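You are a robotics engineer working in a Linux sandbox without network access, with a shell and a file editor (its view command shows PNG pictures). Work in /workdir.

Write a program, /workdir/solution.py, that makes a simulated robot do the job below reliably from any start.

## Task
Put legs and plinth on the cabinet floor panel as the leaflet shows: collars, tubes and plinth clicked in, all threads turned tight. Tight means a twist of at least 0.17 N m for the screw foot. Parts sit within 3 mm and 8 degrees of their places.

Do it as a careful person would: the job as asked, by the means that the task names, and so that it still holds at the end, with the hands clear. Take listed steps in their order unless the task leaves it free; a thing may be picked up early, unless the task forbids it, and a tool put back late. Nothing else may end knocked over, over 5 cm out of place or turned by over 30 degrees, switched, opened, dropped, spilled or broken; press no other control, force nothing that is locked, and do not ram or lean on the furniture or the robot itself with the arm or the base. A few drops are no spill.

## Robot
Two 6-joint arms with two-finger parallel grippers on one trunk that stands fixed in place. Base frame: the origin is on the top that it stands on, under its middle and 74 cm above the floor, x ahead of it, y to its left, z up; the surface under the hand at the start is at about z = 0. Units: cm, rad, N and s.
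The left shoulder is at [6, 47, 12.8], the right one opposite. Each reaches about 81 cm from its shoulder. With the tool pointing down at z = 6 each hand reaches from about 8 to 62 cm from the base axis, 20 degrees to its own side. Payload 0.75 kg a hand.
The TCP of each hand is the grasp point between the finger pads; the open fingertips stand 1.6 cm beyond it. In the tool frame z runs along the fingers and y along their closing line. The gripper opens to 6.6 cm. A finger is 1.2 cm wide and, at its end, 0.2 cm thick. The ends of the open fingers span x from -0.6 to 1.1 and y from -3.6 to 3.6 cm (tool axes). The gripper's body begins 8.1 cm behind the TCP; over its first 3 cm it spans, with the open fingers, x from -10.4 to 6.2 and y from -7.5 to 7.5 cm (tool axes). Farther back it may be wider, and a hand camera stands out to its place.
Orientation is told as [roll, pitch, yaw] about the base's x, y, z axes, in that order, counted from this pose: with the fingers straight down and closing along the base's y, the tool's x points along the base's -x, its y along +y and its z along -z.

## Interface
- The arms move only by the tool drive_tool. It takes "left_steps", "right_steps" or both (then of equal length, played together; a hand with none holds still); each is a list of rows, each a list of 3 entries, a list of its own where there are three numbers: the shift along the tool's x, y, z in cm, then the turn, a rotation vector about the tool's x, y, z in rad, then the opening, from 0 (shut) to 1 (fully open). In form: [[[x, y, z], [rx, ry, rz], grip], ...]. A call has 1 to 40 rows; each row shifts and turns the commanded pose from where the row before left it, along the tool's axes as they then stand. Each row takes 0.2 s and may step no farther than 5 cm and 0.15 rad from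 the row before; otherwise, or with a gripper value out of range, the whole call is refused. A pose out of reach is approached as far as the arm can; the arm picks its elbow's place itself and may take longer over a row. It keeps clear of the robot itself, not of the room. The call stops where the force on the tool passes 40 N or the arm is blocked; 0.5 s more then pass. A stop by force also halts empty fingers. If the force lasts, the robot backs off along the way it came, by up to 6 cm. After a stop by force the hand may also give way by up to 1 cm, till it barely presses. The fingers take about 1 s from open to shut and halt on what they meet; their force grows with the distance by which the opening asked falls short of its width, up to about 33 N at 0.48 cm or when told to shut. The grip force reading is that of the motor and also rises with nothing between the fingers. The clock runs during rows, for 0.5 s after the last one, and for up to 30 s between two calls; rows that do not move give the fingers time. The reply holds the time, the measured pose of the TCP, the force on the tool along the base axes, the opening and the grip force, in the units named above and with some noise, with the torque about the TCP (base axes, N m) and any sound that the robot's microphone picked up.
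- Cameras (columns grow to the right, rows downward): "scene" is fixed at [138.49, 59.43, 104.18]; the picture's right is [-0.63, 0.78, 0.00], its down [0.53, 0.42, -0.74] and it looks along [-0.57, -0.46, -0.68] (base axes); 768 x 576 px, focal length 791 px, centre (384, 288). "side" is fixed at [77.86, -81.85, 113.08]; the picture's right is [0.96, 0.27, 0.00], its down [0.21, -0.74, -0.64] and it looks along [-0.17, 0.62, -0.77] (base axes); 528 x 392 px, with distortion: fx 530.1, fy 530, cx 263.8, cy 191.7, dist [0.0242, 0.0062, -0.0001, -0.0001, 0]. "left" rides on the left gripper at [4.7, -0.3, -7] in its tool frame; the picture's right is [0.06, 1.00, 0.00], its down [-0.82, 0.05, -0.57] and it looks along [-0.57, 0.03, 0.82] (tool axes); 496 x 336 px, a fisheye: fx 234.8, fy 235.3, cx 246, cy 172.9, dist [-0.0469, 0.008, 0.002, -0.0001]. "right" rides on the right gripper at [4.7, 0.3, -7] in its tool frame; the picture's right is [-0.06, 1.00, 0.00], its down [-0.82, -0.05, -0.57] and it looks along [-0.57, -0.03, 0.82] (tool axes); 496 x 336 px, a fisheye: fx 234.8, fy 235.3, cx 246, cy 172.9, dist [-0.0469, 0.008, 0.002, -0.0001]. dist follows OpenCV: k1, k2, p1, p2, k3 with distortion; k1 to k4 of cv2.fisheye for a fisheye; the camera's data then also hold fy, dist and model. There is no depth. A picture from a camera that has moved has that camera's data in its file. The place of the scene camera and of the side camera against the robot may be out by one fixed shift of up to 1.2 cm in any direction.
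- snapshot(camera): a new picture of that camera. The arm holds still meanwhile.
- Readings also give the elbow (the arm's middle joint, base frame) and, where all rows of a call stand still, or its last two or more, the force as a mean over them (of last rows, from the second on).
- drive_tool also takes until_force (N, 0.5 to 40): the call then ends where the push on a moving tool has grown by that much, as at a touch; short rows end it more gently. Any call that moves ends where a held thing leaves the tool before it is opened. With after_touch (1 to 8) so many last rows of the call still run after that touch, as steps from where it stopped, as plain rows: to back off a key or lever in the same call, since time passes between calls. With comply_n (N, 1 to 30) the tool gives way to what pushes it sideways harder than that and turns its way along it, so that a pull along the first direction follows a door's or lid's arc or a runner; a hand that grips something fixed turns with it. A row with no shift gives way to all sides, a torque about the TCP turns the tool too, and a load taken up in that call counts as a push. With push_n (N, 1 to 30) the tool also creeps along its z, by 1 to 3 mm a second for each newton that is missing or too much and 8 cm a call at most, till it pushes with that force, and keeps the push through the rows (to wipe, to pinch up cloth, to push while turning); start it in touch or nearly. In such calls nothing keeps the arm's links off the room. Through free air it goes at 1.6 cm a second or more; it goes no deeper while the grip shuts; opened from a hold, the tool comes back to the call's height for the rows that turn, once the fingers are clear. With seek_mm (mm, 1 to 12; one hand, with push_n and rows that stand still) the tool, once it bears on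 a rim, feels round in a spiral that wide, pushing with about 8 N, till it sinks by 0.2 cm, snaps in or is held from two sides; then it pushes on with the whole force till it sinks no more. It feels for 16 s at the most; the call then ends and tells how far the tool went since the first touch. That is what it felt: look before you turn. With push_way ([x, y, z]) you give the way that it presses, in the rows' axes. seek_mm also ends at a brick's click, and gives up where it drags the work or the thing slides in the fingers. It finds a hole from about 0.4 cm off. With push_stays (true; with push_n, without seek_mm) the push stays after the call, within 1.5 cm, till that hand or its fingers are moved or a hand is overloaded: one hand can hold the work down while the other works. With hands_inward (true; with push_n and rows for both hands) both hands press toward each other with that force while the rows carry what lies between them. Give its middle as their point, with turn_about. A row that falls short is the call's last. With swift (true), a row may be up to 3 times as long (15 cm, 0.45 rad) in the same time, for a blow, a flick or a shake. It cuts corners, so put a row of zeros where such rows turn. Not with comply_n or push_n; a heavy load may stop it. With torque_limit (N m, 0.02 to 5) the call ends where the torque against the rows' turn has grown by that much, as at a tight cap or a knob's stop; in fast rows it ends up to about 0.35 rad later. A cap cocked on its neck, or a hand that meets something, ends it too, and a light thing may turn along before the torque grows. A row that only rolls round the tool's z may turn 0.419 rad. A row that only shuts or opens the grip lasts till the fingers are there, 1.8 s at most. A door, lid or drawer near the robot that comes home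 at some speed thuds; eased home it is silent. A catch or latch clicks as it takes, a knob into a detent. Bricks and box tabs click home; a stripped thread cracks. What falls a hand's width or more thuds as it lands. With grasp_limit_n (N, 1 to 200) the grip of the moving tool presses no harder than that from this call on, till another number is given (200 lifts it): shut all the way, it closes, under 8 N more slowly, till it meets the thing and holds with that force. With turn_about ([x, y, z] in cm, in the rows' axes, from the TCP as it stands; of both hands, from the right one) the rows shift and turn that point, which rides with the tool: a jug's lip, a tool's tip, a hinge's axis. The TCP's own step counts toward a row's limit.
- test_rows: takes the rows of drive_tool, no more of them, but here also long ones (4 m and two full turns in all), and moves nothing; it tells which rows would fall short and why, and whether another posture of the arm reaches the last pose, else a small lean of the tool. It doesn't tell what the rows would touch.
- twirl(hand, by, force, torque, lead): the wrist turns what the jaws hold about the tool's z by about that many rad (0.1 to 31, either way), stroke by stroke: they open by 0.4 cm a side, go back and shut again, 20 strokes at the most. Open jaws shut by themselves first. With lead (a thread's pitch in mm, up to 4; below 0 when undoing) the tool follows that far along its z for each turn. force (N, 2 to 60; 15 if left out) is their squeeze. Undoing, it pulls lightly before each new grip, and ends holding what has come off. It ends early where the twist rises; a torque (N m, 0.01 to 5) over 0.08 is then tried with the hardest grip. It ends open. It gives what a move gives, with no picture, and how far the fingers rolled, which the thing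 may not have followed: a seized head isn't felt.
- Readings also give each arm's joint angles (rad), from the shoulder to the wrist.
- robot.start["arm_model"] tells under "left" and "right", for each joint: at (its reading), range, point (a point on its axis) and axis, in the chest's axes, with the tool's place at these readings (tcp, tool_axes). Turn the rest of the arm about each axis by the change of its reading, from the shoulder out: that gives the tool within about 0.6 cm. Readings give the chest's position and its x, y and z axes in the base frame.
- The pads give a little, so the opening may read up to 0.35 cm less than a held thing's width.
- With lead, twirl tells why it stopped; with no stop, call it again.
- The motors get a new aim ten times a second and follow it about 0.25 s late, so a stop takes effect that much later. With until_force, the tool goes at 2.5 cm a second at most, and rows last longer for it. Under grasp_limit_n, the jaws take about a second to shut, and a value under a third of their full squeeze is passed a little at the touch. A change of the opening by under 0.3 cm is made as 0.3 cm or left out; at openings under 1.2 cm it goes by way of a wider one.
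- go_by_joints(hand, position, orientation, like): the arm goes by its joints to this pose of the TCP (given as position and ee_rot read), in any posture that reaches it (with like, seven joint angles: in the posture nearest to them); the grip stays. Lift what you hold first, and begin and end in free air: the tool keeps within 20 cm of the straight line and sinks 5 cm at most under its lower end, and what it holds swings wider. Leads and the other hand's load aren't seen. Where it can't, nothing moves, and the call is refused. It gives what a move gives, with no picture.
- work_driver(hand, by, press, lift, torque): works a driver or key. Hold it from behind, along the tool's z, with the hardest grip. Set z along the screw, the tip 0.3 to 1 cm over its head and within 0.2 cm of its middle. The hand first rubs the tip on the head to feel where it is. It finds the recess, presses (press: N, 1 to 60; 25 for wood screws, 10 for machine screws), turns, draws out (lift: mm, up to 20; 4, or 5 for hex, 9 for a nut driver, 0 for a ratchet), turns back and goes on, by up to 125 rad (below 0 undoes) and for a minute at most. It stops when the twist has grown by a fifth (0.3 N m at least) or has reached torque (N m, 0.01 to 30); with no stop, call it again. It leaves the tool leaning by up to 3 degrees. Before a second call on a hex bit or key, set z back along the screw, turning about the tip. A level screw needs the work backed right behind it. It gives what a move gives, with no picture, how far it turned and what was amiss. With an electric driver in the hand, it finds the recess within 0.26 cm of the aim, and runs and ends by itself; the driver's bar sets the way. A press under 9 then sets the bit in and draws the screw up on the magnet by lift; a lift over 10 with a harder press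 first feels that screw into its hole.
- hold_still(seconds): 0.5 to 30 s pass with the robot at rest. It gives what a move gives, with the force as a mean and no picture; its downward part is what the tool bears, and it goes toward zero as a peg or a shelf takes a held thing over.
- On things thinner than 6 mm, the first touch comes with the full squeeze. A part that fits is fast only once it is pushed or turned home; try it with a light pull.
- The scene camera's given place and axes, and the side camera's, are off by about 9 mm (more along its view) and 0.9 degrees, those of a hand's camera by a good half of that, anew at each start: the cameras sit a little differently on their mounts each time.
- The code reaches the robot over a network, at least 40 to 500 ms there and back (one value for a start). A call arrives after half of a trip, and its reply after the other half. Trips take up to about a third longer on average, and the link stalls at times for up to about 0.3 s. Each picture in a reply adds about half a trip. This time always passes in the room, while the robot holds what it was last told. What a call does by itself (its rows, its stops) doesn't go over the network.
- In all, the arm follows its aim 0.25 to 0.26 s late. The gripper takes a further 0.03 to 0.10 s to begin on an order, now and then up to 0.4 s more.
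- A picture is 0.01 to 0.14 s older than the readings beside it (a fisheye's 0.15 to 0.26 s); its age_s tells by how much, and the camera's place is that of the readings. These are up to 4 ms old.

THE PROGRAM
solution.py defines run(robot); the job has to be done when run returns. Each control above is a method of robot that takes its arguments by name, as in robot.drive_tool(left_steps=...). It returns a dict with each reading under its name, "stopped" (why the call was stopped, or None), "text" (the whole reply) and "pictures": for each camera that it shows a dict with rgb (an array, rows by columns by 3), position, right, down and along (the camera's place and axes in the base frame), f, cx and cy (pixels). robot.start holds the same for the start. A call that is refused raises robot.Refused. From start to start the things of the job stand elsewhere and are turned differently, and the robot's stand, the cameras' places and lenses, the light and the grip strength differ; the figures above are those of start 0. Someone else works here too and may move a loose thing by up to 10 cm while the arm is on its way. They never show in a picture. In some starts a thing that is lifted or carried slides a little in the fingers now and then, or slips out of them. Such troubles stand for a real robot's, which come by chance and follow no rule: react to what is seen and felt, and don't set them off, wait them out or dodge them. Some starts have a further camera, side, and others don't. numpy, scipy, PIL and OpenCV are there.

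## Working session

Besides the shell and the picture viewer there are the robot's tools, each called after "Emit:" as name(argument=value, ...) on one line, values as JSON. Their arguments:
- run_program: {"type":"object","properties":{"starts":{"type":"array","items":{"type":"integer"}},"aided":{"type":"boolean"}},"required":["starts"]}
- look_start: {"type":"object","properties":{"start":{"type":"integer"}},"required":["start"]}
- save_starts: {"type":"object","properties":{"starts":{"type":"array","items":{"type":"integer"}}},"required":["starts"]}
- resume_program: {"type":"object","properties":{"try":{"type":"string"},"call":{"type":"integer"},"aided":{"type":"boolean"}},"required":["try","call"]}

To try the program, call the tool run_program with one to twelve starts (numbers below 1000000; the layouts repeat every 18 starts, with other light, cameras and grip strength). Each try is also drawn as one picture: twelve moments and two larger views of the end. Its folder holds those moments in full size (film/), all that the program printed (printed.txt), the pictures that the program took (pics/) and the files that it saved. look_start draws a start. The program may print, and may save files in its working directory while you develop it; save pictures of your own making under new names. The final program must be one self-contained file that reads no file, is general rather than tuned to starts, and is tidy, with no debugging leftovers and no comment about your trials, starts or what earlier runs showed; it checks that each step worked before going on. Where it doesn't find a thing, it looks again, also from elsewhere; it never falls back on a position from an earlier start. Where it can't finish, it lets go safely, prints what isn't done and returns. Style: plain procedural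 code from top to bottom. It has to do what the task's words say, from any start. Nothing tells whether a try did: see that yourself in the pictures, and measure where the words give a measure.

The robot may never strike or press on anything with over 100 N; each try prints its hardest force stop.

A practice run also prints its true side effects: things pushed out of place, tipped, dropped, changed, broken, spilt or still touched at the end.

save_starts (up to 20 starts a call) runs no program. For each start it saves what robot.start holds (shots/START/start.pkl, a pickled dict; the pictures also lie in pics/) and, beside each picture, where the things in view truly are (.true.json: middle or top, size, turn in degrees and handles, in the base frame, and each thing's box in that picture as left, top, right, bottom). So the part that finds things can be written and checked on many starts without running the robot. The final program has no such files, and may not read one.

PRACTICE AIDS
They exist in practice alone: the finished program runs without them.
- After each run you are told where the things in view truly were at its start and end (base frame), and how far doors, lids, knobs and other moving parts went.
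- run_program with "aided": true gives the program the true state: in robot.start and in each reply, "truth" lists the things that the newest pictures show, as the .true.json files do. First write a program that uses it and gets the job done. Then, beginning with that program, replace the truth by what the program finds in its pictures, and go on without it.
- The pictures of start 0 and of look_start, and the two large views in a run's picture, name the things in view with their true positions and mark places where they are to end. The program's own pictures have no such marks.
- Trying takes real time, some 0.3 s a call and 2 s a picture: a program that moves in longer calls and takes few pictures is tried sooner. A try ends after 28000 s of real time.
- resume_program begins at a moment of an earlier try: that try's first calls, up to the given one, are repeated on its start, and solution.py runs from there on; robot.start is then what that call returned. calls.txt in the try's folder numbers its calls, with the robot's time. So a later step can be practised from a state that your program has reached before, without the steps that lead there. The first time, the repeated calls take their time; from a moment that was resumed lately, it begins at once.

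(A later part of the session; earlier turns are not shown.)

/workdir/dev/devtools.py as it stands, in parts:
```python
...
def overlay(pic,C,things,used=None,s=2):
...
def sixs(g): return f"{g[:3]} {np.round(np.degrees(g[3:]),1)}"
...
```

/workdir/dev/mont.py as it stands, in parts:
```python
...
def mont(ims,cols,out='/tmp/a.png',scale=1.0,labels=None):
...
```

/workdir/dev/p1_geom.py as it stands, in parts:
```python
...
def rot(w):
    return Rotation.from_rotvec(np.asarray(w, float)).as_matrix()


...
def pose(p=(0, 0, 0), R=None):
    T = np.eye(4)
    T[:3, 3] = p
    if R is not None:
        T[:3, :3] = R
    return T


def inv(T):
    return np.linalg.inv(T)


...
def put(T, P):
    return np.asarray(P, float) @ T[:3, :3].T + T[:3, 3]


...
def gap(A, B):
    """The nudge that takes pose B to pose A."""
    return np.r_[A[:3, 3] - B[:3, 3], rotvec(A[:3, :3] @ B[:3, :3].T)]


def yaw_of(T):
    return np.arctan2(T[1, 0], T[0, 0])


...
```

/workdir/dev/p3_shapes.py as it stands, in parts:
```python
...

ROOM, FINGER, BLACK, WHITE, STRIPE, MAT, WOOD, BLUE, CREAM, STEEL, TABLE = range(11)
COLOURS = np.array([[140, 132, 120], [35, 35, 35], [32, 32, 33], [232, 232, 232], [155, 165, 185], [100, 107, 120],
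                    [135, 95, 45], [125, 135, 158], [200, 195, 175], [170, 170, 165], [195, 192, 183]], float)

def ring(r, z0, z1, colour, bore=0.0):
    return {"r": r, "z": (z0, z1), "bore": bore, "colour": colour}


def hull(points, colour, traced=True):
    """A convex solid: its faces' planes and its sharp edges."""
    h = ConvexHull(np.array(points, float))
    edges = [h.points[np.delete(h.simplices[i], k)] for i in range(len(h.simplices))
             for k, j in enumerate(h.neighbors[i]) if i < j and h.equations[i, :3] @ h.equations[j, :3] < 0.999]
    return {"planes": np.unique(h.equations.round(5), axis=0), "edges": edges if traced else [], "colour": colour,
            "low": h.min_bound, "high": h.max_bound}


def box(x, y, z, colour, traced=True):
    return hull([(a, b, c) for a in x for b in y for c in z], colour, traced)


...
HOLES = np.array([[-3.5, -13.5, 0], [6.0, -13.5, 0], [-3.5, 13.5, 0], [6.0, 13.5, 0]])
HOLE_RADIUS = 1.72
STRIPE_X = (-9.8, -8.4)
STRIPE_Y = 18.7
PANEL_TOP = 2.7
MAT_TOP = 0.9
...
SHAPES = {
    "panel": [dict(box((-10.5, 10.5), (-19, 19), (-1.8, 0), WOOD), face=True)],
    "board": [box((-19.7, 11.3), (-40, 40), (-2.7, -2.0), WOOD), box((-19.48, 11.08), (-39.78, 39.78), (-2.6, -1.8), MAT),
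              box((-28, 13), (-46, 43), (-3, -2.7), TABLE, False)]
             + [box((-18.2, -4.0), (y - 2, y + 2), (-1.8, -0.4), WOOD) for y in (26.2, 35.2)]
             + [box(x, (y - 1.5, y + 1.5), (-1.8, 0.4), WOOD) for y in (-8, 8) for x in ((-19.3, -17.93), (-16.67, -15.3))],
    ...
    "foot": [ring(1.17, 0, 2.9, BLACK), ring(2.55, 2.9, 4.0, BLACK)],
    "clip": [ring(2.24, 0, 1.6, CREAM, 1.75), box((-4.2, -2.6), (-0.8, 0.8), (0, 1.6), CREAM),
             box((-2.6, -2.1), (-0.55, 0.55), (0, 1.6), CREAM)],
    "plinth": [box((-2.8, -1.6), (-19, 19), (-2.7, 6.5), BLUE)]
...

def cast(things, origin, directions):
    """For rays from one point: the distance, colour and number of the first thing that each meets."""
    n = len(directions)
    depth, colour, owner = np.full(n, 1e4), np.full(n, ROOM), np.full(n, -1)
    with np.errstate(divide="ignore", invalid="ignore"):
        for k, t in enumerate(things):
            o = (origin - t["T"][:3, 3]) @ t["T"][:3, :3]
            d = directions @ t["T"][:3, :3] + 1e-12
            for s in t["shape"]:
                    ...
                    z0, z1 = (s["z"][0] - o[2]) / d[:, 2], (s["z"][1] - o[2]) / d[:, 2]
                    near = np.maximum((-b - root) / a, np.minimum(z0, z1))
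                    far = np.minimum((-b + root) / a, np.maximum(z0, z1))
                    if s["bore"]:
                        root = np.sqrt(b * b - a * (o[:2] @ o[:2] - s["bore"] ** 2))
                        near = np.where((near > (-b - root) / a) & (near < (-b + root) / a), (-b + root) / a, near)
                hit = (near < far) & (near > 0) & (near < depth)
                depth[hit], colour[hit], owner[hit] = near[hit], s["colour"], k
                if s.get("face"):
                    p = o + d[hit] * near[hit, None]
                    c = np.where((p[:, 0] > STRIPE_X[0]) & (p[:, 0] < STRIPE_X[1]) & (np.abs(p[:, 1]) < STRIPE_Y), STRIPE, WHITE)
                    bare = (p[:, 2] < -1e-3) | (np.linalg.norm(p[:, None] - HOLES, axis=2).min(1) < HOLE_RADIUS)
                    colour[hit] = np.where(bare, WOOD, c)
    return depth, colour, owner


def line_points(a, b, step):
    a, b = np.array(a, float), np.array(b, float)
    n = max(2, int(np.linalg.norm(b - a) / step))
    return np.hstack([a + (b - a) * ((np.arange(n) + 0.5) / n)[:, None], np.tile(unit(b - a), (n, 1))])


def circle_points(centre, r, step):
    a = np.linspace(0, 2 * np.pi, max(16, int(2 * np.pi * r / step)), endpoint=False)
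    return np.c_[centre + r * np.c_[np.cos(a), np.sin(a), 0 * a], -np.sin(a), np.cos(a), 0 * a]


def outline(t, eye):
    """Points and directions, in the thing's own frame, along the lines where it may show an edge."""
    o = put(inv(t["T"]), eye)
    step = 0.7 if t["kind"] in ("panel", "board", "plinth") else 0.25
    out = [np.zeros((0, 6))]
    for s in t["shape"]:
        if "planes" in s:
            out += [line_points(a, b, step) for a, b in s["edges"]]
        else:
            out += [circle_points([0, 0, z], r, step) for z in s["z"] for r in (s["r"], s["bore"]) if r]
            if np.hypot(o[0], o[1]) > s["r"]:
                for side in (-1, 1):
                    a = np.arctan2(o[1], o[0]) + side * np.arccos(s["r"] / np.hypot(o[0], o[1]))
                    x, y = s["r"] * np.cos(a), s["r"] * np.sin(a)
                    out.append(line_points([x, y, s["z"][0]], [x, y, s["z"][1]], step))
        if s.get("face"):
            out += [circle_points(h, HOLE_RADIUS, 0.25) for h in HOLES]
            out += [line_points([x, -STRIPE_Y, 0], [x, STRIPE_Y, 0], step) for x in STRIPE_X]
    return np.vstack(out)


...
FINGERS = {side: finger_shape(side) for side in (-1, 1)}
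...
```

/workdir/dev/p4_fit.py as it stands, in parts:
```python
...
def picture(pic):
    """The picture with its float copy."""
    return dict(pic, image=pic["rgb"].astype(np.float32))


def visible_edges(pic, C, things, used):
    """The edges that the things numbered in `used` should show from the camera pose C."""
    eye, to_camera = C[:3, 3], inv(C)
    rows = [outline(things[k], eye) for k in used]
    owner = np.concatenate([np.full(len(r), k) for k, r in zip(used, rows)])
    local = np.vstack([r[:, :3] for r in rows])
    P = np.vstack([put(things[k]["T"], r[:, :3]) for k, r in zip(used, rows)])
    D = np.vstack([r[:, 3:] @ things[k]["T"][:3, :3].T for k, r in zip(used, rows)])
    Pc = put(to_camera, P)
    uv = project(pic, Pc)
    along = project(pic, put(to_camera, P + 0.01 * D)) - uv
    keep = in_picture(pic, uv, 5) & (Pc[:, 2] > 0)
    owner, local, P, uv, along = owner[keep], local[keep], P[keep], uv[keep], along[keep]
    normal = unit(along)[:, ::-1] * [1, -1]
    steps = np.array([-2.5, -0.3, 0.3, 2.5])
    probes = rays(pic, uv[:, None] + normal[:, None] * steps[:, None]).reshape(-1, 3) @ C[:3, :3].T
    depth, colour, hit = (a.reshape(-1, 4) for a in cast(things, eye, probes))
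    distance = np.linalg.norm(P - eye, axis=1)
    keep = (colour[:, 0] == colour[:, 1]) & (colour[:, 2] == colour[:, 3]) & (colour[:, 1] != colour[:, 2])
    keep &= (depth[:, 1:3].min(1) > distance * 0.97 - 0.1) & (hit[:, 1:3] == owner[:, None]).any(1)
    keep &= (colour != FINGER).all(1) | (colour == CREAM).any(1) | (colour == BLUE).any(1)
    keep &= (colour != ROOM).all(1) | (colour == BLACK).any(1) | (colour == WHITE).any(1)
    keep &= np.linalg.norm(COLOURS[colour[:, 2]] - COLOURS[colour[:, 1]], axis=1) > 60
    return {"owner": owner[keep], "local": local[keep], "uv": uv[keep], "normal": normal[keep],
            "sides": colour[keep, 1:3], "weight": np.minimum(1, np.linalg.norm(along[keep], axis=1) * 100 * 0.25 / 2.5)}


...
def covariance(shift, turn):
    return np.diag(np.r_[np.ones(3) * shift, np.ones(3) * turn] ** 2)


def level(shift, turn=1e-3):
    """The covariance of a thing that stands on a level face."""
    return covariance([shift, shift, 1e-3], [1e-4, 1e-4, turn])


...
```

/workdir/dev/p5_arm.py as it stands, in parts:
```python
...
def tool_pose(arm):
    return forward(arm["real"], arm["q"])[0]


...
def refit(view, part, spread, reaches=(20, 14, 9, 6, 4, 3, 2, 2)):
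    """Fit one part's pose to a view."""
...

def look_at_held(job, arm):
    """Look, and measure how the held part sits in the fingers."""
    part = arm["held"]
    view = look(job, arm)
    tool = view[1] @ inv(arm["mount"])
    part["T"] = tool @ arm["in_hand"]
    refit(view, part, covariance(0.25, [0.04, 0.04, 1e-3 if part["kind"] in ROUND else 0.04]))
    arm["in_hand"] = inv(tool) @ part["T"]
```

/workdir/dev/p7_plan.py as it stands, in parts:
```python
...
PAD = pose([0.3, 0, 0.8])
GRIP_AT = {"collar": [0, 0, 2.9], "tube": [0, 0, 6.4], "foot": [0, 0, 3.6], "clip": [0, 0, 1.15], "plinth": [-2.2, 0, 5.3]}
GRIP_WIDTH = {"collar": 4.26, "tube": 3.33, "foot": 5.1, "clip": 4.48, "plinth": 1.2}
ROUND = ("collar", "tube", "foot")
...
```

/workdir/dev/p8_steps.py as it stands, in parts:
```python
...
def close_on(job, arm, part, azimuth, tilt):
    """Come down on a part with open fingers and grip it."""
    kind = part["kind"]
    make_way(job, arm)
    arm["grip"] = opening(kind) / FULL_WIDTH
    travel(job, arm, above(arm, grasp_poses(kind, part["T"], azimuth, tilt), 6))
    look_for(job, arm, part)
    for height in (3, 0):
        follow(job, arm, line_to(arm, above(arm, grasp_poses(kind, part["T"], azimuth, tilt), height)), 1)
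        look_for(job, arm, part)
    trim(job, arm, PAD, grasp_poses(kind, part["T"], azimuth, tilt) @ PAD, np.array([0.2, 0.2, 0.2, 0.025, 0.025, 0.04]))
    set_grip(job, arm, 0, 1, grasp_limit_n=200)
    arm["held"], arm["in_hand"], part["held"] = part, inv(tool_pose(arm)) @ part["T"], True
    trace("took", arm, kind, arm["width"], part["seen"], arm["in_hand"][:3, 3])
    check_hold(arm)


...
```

View /tmp/a.png

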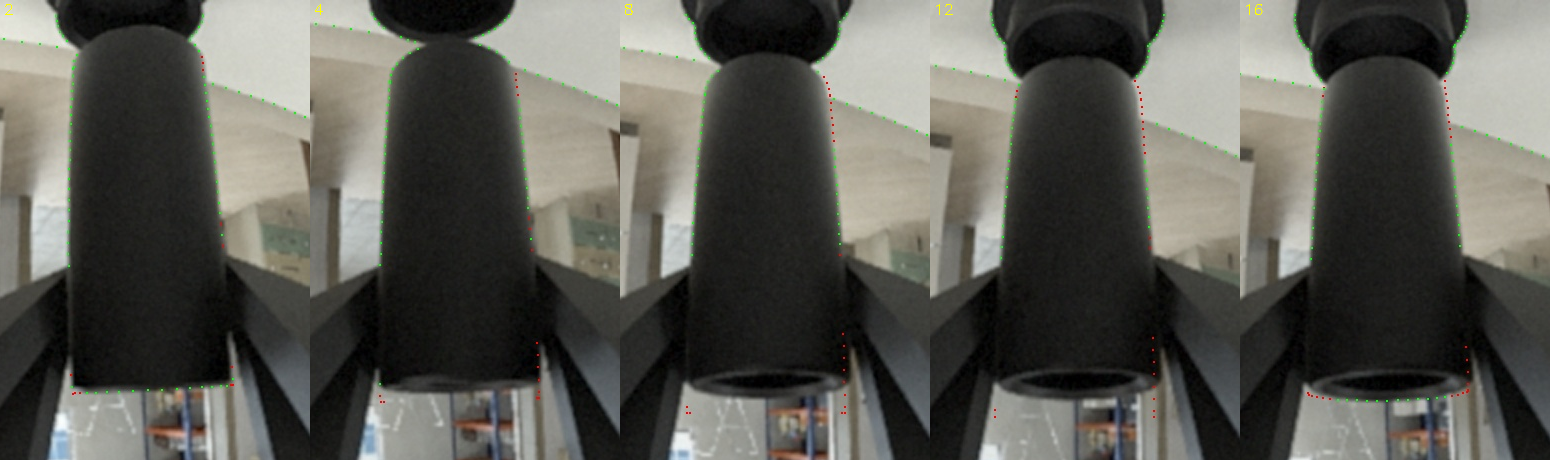

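```bash
cd /workdir; python3 - <<'E'
def sub(f,a,b,n=1):
    s=open(f).read(); assert s.count(a)==n,(f,a,s.count(a)); open(f,'w').write(s.replace(a,b))
f='dev/p3_shapes.py'
sub(f,'CREAM, STEEL, TABLE = range(11)','CREAM, STEEL, TABLE, SHADE = range(12)')
sub(f,'[170, 170, 165], [195, 192, 183]], float)','[170, 170, 165], [195, 192, 183], [125, 120, 103]], float)')
sub(f,'''    "panel": [dict(box((-10.5, 10.5), (-19, 19), (-1.8, 0), WOOD), face=True)],''',
'''    "panel": [dict(box((-10.5, 10.5), (-19, 19), (-1.8, 0), WOOD), top=WHITE, patch=((-9.8, -18.7), (-8.4, 18.7), STRIPE), holes=HOLES)],''')
sub(f,'''STRIPE_X = (-9.8, -8.4)
STRIPE_Y = 18.7
''','')
sub(f,'''    "clip": [ring(2.24, 0, 1.6, CREAM, 1.75), box((-4.2, -2.6), (-0.8, 0.8), (0, 1.6), CREAM),
             box((-2.6, -2.1), (-0.55, 0.55), (0, 1.6), CREAM)],''','''    "clip": [dict(ring(2.24, 0, 1.6, SHADE, 1.75), top=CREAM), dict(box((-2.6, -2.1), (-0.55, 0.55), (0, 1.6), SHADE), top=CREAM),
             dict(box((-4.2, -2.6), (-0.8, 0.8), (0, 1.6), SHADE), top=CREAM, patch=((-3.85, -0.45), (-2.95, 0.45), SHADE))],''')
sub(f,'''                if s.get("face"):
                    p = o + d[hit] * near[hit, None]
                    c = np.where((p[:, 0] > STRIPE_X[0]) & (p[:, 0] < STRIPE_X[1]) & (np.abs(p[:, 1]) < STRIPE_Y), STRIPE, WHITE)
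                    bare = (p[:, 2] < -1e-3) | (np.linalg.norm(p[:, None] - HOLES, axis=2).min(1) < HOLE_RADIUS)
                    colour[hit] = np.where(bare, WOOD, c)
''','''                if "top" in s:
                    colour[hit] = colour_at(s, o + d[hit] * near[hit, None])
''')
sub(f,'''def cast(things''','''def colour_at(solid, P):
    """The colours at points on a solid whose upper face differs from its sides and may bear a patch and holes."""
    colour = np.full(len(P), solid["top"])
    if "patch" in solid:
        low, high, patch = solid["patch"]
        colour[((P[:, :2] > low) & (P[:, :2] < high)).all(1)] = patch
    for hole in solid.get("holes", []):
        colour[np.linalg.norm(P - hole, axis=1) < HOLE_RADIUS] = solid["colour"]
    colour[P[:, 2] < solid["z"][1] - 1e-3] = solid["colour"]
    return colour


def cast(things''')
sub(f,'''            "low": h.min_bound, "high": h.max_bound}''','''            "low": h.min_bound, "high": h.max_bound, "z": (h.min_bound[2], h.max_bound[2])}''')
sub(f,'''        if s.get("face"):
            out += [circle_points(h, HOLE_RADIUS, 0.25) for h in HOLES]
            out += [line_points([x, -STRIPE_Y, 0], [x, STRIPE_Y, 0], step) for x in STRIPE_X]
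''','''        out += [circle_points(hole, HOLE_RADIUS, 0.25) for hole in s.get("holes", [])]
        if "patch" in s:
            (x0, y0), (x1, y1), _ = s["patch"]
            corners = [(x, y, s["z"][1]) for x, y in ((x0, y0), (x1, y0), (x1, y1), (x0, y1))]
            out += [line_points(corners[i - 1], corners[i], step) for i in range(4)]
''')
sub(f,'''    step = 0.7 if t["kind"] in ("panel", "board", "plinth") else 0.25''','''    step = {"panel": 0.7, "board": 0.7, "plinth": 0.3, "clip": 0.18}.get(t["kind"], 0.25)''')
sub('dev/p4_fit.py','keep &= (colour != FINGER).all(1) | (colour == CREAM).any(1) | (colour == BLUE).any(1)','keep &= (colour != FINGER).all(1)')
sub('dev/p7_plan.py','"tube": [0, 0, 6.4]','"tube": [0, 0, 4.2]')
f='dev/p5_arm.py'
sub(f,'''    refit(view, part, covariance(0.25, [0.04, 0.04, 1e-3 if part["kind"] in ROUND else 0.04]))
''','''    refit(view, part, slide_spread(tool, part))
''')
sub(f,'''def look_at_held(''','''def slide_spread(tool, part):
    """The covariance of a held part's pose: it may slide between the pads and pivot about them, and a clip may turn."""
    T = part["T"]
    lever = T[:3, 3] - (tool @ PAD)[:3, 3]
    ways = [np.r_[tool[:3, i] * s, 0, 0, 0] for i, s in enumerate((0.2, 0.04, 0.2))]
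    ways += [np.r_[np.cross(tool[:3, i], lever), tool[:3, i]] * s for i, s in enumerate((0.006, 0.06, 0.006))]
    ways += [np.r_[0, 0, 0, T[:3, 2]] * 0.04 * (part["kind"] == "clip")]
    return np.array(ways).T @ np.array(ways)


def centred(kind, in_hand):
    """A part's pose in the hand after the fingers have drawn it to their middle and set it square to them."""
    if kind == "plinth":
        turn = np.cross(in_hand[:3, 0], np.array([0, np.sign(in_hand[1, 0]), 0]))
    else:
        turn = np.cross(in_hand[:3, 2], [0, -in_hand[1, 2], 0])
    at = put(in_hand, GRIP_AT[kind])
    return pose(at * [1, 0, 1], rot(turn)) @ pose(-at) @ in_hand


def look_at_held(''')
sub('dev/p8_steps.py','part, inv(tool_pose(arm)) @ part["T"], True','part, centred(kind, inv(tool_pose(arm)) @ part["T"]), True')
E
cat > dev/off.py <<'E'
import sys,glob
exec(''.join(open(f).read() for f in sorted(glob.glob('/workdir/dev/p[0-9]*.py'))+['/workdir/dev/devtools.py']))
print=builtins.print
sys.path.insert(0,'/workdir/dev')
from mont import mont
def trace(*a): pass
def load(run,n):
    pic,C,things,arm=pickle.load(open(f'/workdir/runs/{run}/ov/{n:03d}.pkl','rb'))
    for k,t in enumerate(things):
        t['shape']=SHAPES[t['kind']] if t['kind']!='finger' else FINGERS[-1 if k==len(things)-2 else 1]
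    return picture(pic),C,things,arm
E
cat > /tmp/t.py <<'E'
exec(open('/workdir/dev/off.py').read())
ims=[]
for run,n in (('018_start12',110),('018_start12',111),('018_start3',99),('018_start3',96),('018_start1',95),('018_start4',117)):
    pic,C,things,arm=load(run,n)
    clip=min((t for t in things if t['kind']=='clip'),key=lambda t:np.linalg.norm(t['T'][:3,3]-C[:3,3]))
    T0=clip['T']
    refit((pic,C,things),clip,covariance(.2,.04) if clip.get('held') else level(.2,.04))
    print(run,n,sixs(gap(clip['T'],T0)),clip['seen'],clip['T'][:3,3],np.degrees(yaw_of(clip['T'])).round(1))
    ims.append(overlay(pic,C,things,s=3)[:600,450:1050])
mont(ims,3,scale=.85)
E
python3 /tmp/t.py
```

```text
018_start12 110 [ 0.  0. -0.] [ 0.   0.  -0.1] [178. 149.] [64.49 31.71  0.89] -0.1
018_start12 111 [ 0.06 -0.02 -0.  ] [ 0.  0. -1.] [155.  77.] [64.55 31.69  0.89] -1.0
018_start3 99 [ 0.03  0.02 -0.  ] [-0.   0.   0.4] [178.  92.] [55.43  4.15  2.69] 7.7
018_start3 96 [-0.01  0.02  0.03] [ 1.  -0.2  0.2] [217. 133.] [55.87  4.47  5.98] 9.1
018_start1 95 [-0.01  0.01  0.  ] [-0. -0. -0.] [177. 162.] [64.49 31.72  0.89] -0.1
018_start4 117 [ 0.04 -0.02  0.  ] [ 0.  -0.  -0.3] [153. 110.] [64.53 31.68  0.89] -0.3
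```

View /tmp/a.png

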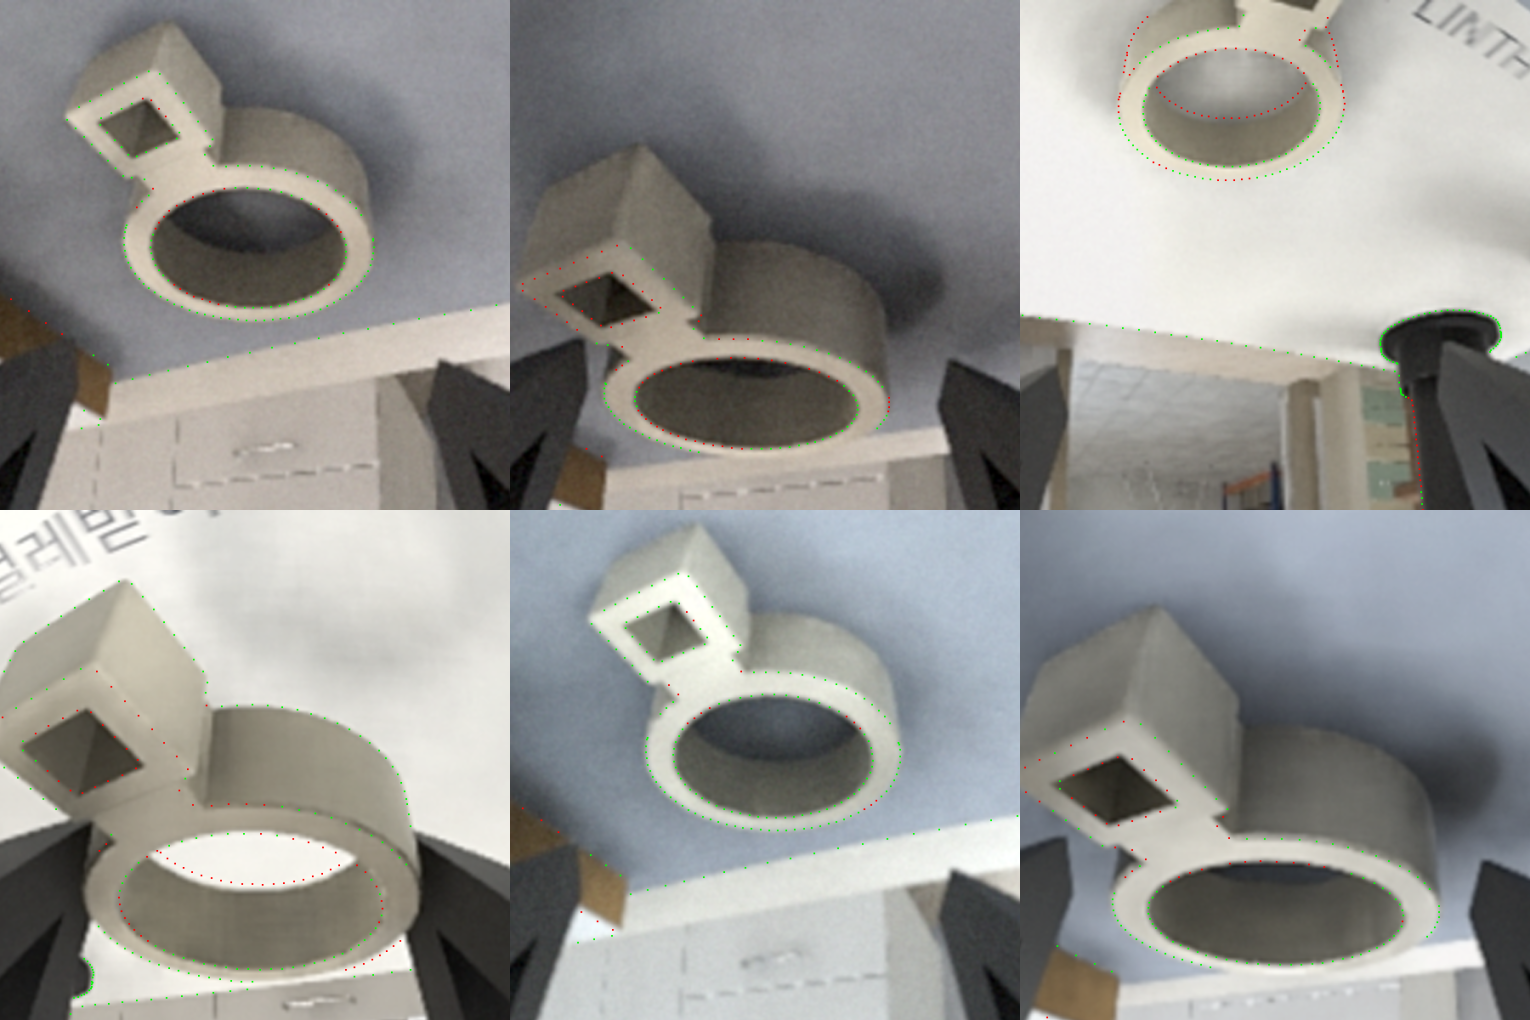

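```bash
cd /workdir; ls; ls dev; wc -l dev/*.py; cat dev/build.sh; cat dev/p1_geom.py dev/p2_kin.py
```

```text
dev
pics
runs
shots
solution.py
start0
an1.py
an10.py
an11.py
an12.py
an2.py
an3.py
an4.py
an5.py
an6.py
an7.py
an8.py
an9.py
ba.py
build.sh
cp.sh
devtools.py
dv.py
e1.py
e2.py
e3.py
e4.py
e5.py
e6.py
e7.py
e8.py
e9.py
explore2.py
fing.py
holes0.py
mont.py
off.py
p1_geom.py
p2_kin.py
p3_shapes.py
p4_fit.py
p5_arm.py
p6_move.py
p7_plan.py
p8_steps.py
parts.py
plot.py
summ.py
t1.py
t2.py
t3.py
t4.py
    13 dev/an1.py
    16 dev/an10.py
    11 dev/an11.py
    16 dev/an12.py
    15 dev/an2.py
    10 dev/an3.py
    22 dev/an4.py
    16 dev/an5.py
    18 dev/an6.py
    14 dev/an7.py
    13 dev/an8.py
    25 dev/an9.py
    41 dev/ba.py
   108 dev/devtools.py
    28 dev/dv.py
    37 dev/e1.py
    31 dev/e2.py
    27 dev/e3.py
    34 dev/e4.py
    21 dev/e5.py
    39 dev/e6.py
    14 dev/e7.py
    20 dev/e8.py
    25 dev/e9.py
    49 dev/explore2.py
    41 dev/fing.py
    26 dev/holes0.py
    13 dev/mont.py
    11 dev/off.py
   116 dev/p1_geom.py
    47 dev/p2_kin.py
   184 dev/p3_shapes.py
   167 dev/p4_fit.py
   136 dev/p5_arm.py
   177 dev/p6_move.py
   160 dev/p7_plan.py
   300 dev/p8_steps.py
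    37 dev/parts.py
    23 dev/plot.py
    22 dev/summ.py
    14 dev/t1.py
    11 dev/t2.py
     7 dev/t3.py
    17 dev/t4.py
  2172 total
#!/bin/bash
# usage: build.sh experiment.py  -> solution.py with the development helpers
cd /workdir; cat dev/p[0-9]*.py dev/devtools.py $1 > solution.py; python3 -c "import ast;ast.parse(open('solution.py').read())"
import numpy as np
import cv2
from scipy.spatial import ConvexHull
from scipy.spatial.transform import Rotation

# ---------------------------------------------------------------- poses (cm, rad)

UP = np.array([0.0, 0.0, 1.0])
TOOL_DOWN = np.diag([-1.0, 1.0, -1.0])


def unit(v):
    return v / (np.linalg.norm(v, axis=-1, keepdims=True) + 1e-12)


def rot(w):
    return Rotation.from_rotvec(np.asarray(w, float)).as_matrix()


def rotvec(R):
    return Rotation.from_matrix(R).as_rotvec()


def pose(p=(0, 0, 0), R=None):
    T = np.eye(4)
    T[:3, 3] = p
    if R is not None:
        T[:3, :3] = R
    return T


def inv(T):
    return np.linalg.inv(T)


def frame(p, axes):
    """The pose at p whose axes are nearest to the three given ones."""
    u, _, vt = np.linalg.svd(np.array(axes, float).T)
    return pose(p, u @ vt)


def put(T, P):
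    return np.asarray(P, float) @ T[:3, :3].T + T[:3, 3]


def nudged(T, d):
    """T shifted by d[:3] and turned about its own origin by d[3:], both in the outer frame."""
    return pose(T[:3, 3] + d[:3], rot(d[3:]) @ T[:3, :3])


def shifted(T, d):
    return pose(T[:3, 3] + np.asarray(d, float), T[:3, :3])


def gap(A, B):
    """The nudge that takes pose B to pose A."""
    return np.r_[A[:3, 3] - B[:3, 3], rotvec(A[:3, :3] @ B[:3, :3].T)]


def yaw_of(T):
    return np.arctan2(T[1, 0], T[0, 0])


def lean_of(T):
    return np.arccos(np.clip(T[2, 2], -1, 1))


def wrap(a):
    return (a + np.pi) % (2 * np.pi) - np.pi


# ---------------------------------------------------------------- cameras

def camera_pose(pic):
    return frame(pic["position"], [pic["right"], pic["down"], pic["along"]])


def bend(pic, r):
    """Distance from the picture's centre, in focal lengths, of a ray at angle r to the axis."""
    k = pic.get("dist", np.zeros(5))
    if pic.get("model") == "fisheye":
        s = r * r
        return r * (1 + s * (k[0] + s * (k[1] + s * (k[2] + s * k[3]))))
    t = np.tan(np.minimum(r, 1.2))
    return t * (1 + t * t * (k[0] + t * t * k[1]))


def project(pic, P):
    """Pixels of points given in the camera's frame."""
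    rho = np.hypot(P[..., 0], P[..., 1]) + 1e-9
    s = bend(pic, np.minimum(np.arctan2(rho, P[..., 2]), 1.7)) / rho
    return np.stack([pic["cx"] - 0.5 + pic["f"] * s * P[..., 0],
                     pic["cy"] - 0.5 + pic.get("fy", pic["f"]) * s * P[..., 1]], -1)


def rays(pic, uv):
    """Unit rays in the camera's frame through pixels."""
    x = (uv[..., 0] + 0.5 - pic["cx"]) / pic["f"]
    y = (uv[..., 1] + 0.5 - pic["cy"]) / pic.get("fy", pic["f"])
    d = np.hypot(x, y) + 1e-9
    table = np.linspace(0, 1.5 if pic.get("model") == "fisheye" else 1.1, 1500)
    r = np.interp(d, bend(pic, table), table)
    return np.stack([np.sin(r) * x / d, np.sin(r) * y / d, np.cos(r)], -1)


def in_picture(pic, uv, margin=3):
    h, w = pic["rgb"].shape[:2]
    ok = (uv[..., 0] > margin) & (uv[..., 0] < w - 1 - margin) & (uv[..., 1] > margin) & (uv[..., 1] < h - 1 - margin)
    if pic.get("model") == "fisheye":
        ok &= np.hypot(uv[..., 0] - pic["cx"], uv[..., 1] - pic["cy"]) < 0.5 * w - 3 - margin
    return ok


def sample(image, uv):
    m = np.ascontiguousarray(uv, np.float32)
    return cv2.remap(image, m, None, cv2.INTER_LINEAR, borderMode=cv2.BORDER_REPLICATE)

# ---------------------------------------------------------------- the arms' kinematics

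JOINTS = [0, 1, 3, 4, 5, 6]


def arm_from_model(model, chest):
    points = put(chest, np.array(model["point"])[JOINTS])
    axes = unit(np.array(model["axis"])[JOINTS] @ chest[:3, :3].T)
    return {"at": np.array(model["at"])[JOINTS], "range": np.array(model["range"])[JOINTS],
            "points": points, "axes": axes, "tool": chest @ frame(model["tcp"], model["tool_axes"])}


def forward(arm, q):
    """The tool's pose and its Jacobian at joint angles q."""
    T = np.eye(4)
    points, axes = [], []
    for point, axis, R in zip(arm["points"], arm["axes"], rot(arm["axes"] * (q - arm["at"])[:, None])):
        points.append(put(T, point))
        axes.append(T[:3, :3] @ axis)
        T = T @ pose(point - R @ point, R)
    T = T @ arm["tool"]
    axes = np.array(axes)
    return T, np.vstack([np.cross(axes, T[:3, 3] - np.array(points)).T, axes.T])


def inverse(arm, T, q):
    """Joint angles near q for a tool pose, and how far they fall short of it."""
    scale = np.array([1, 1, 1, 20, 20, 20.0])
    for _ in range(60):
        now, J = forward(arm, q)
        e = gap(T, now) * scale
        if np.linalg.norm(e) < 1e-3:
            break
        J = J * scale[:, None]
        step = np.linalg.solve(J.T @ J + 0.3 * np.eye(6), J.T @ e)
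        q = np.clip(q + step * min(1, 0.3 / (np.abs(step).max() + 1e-9)), arm["range"][:, 0], arm["range"][:, 1])
        q[2] = max(q[2], 0.25)
    return q, np.linalg.norm(e)


def read_pose(reply, hand):
    return pose(reply[hand + "_position"], Rotation.from_euler("xyz", reply[hand + "_ee_rot"]).as_matrix() @ TOOL_DOWN)


def read_joints(reply, hand):
    return np.array(reply[hand + "_joint angles"], float)[JOINTS]
```

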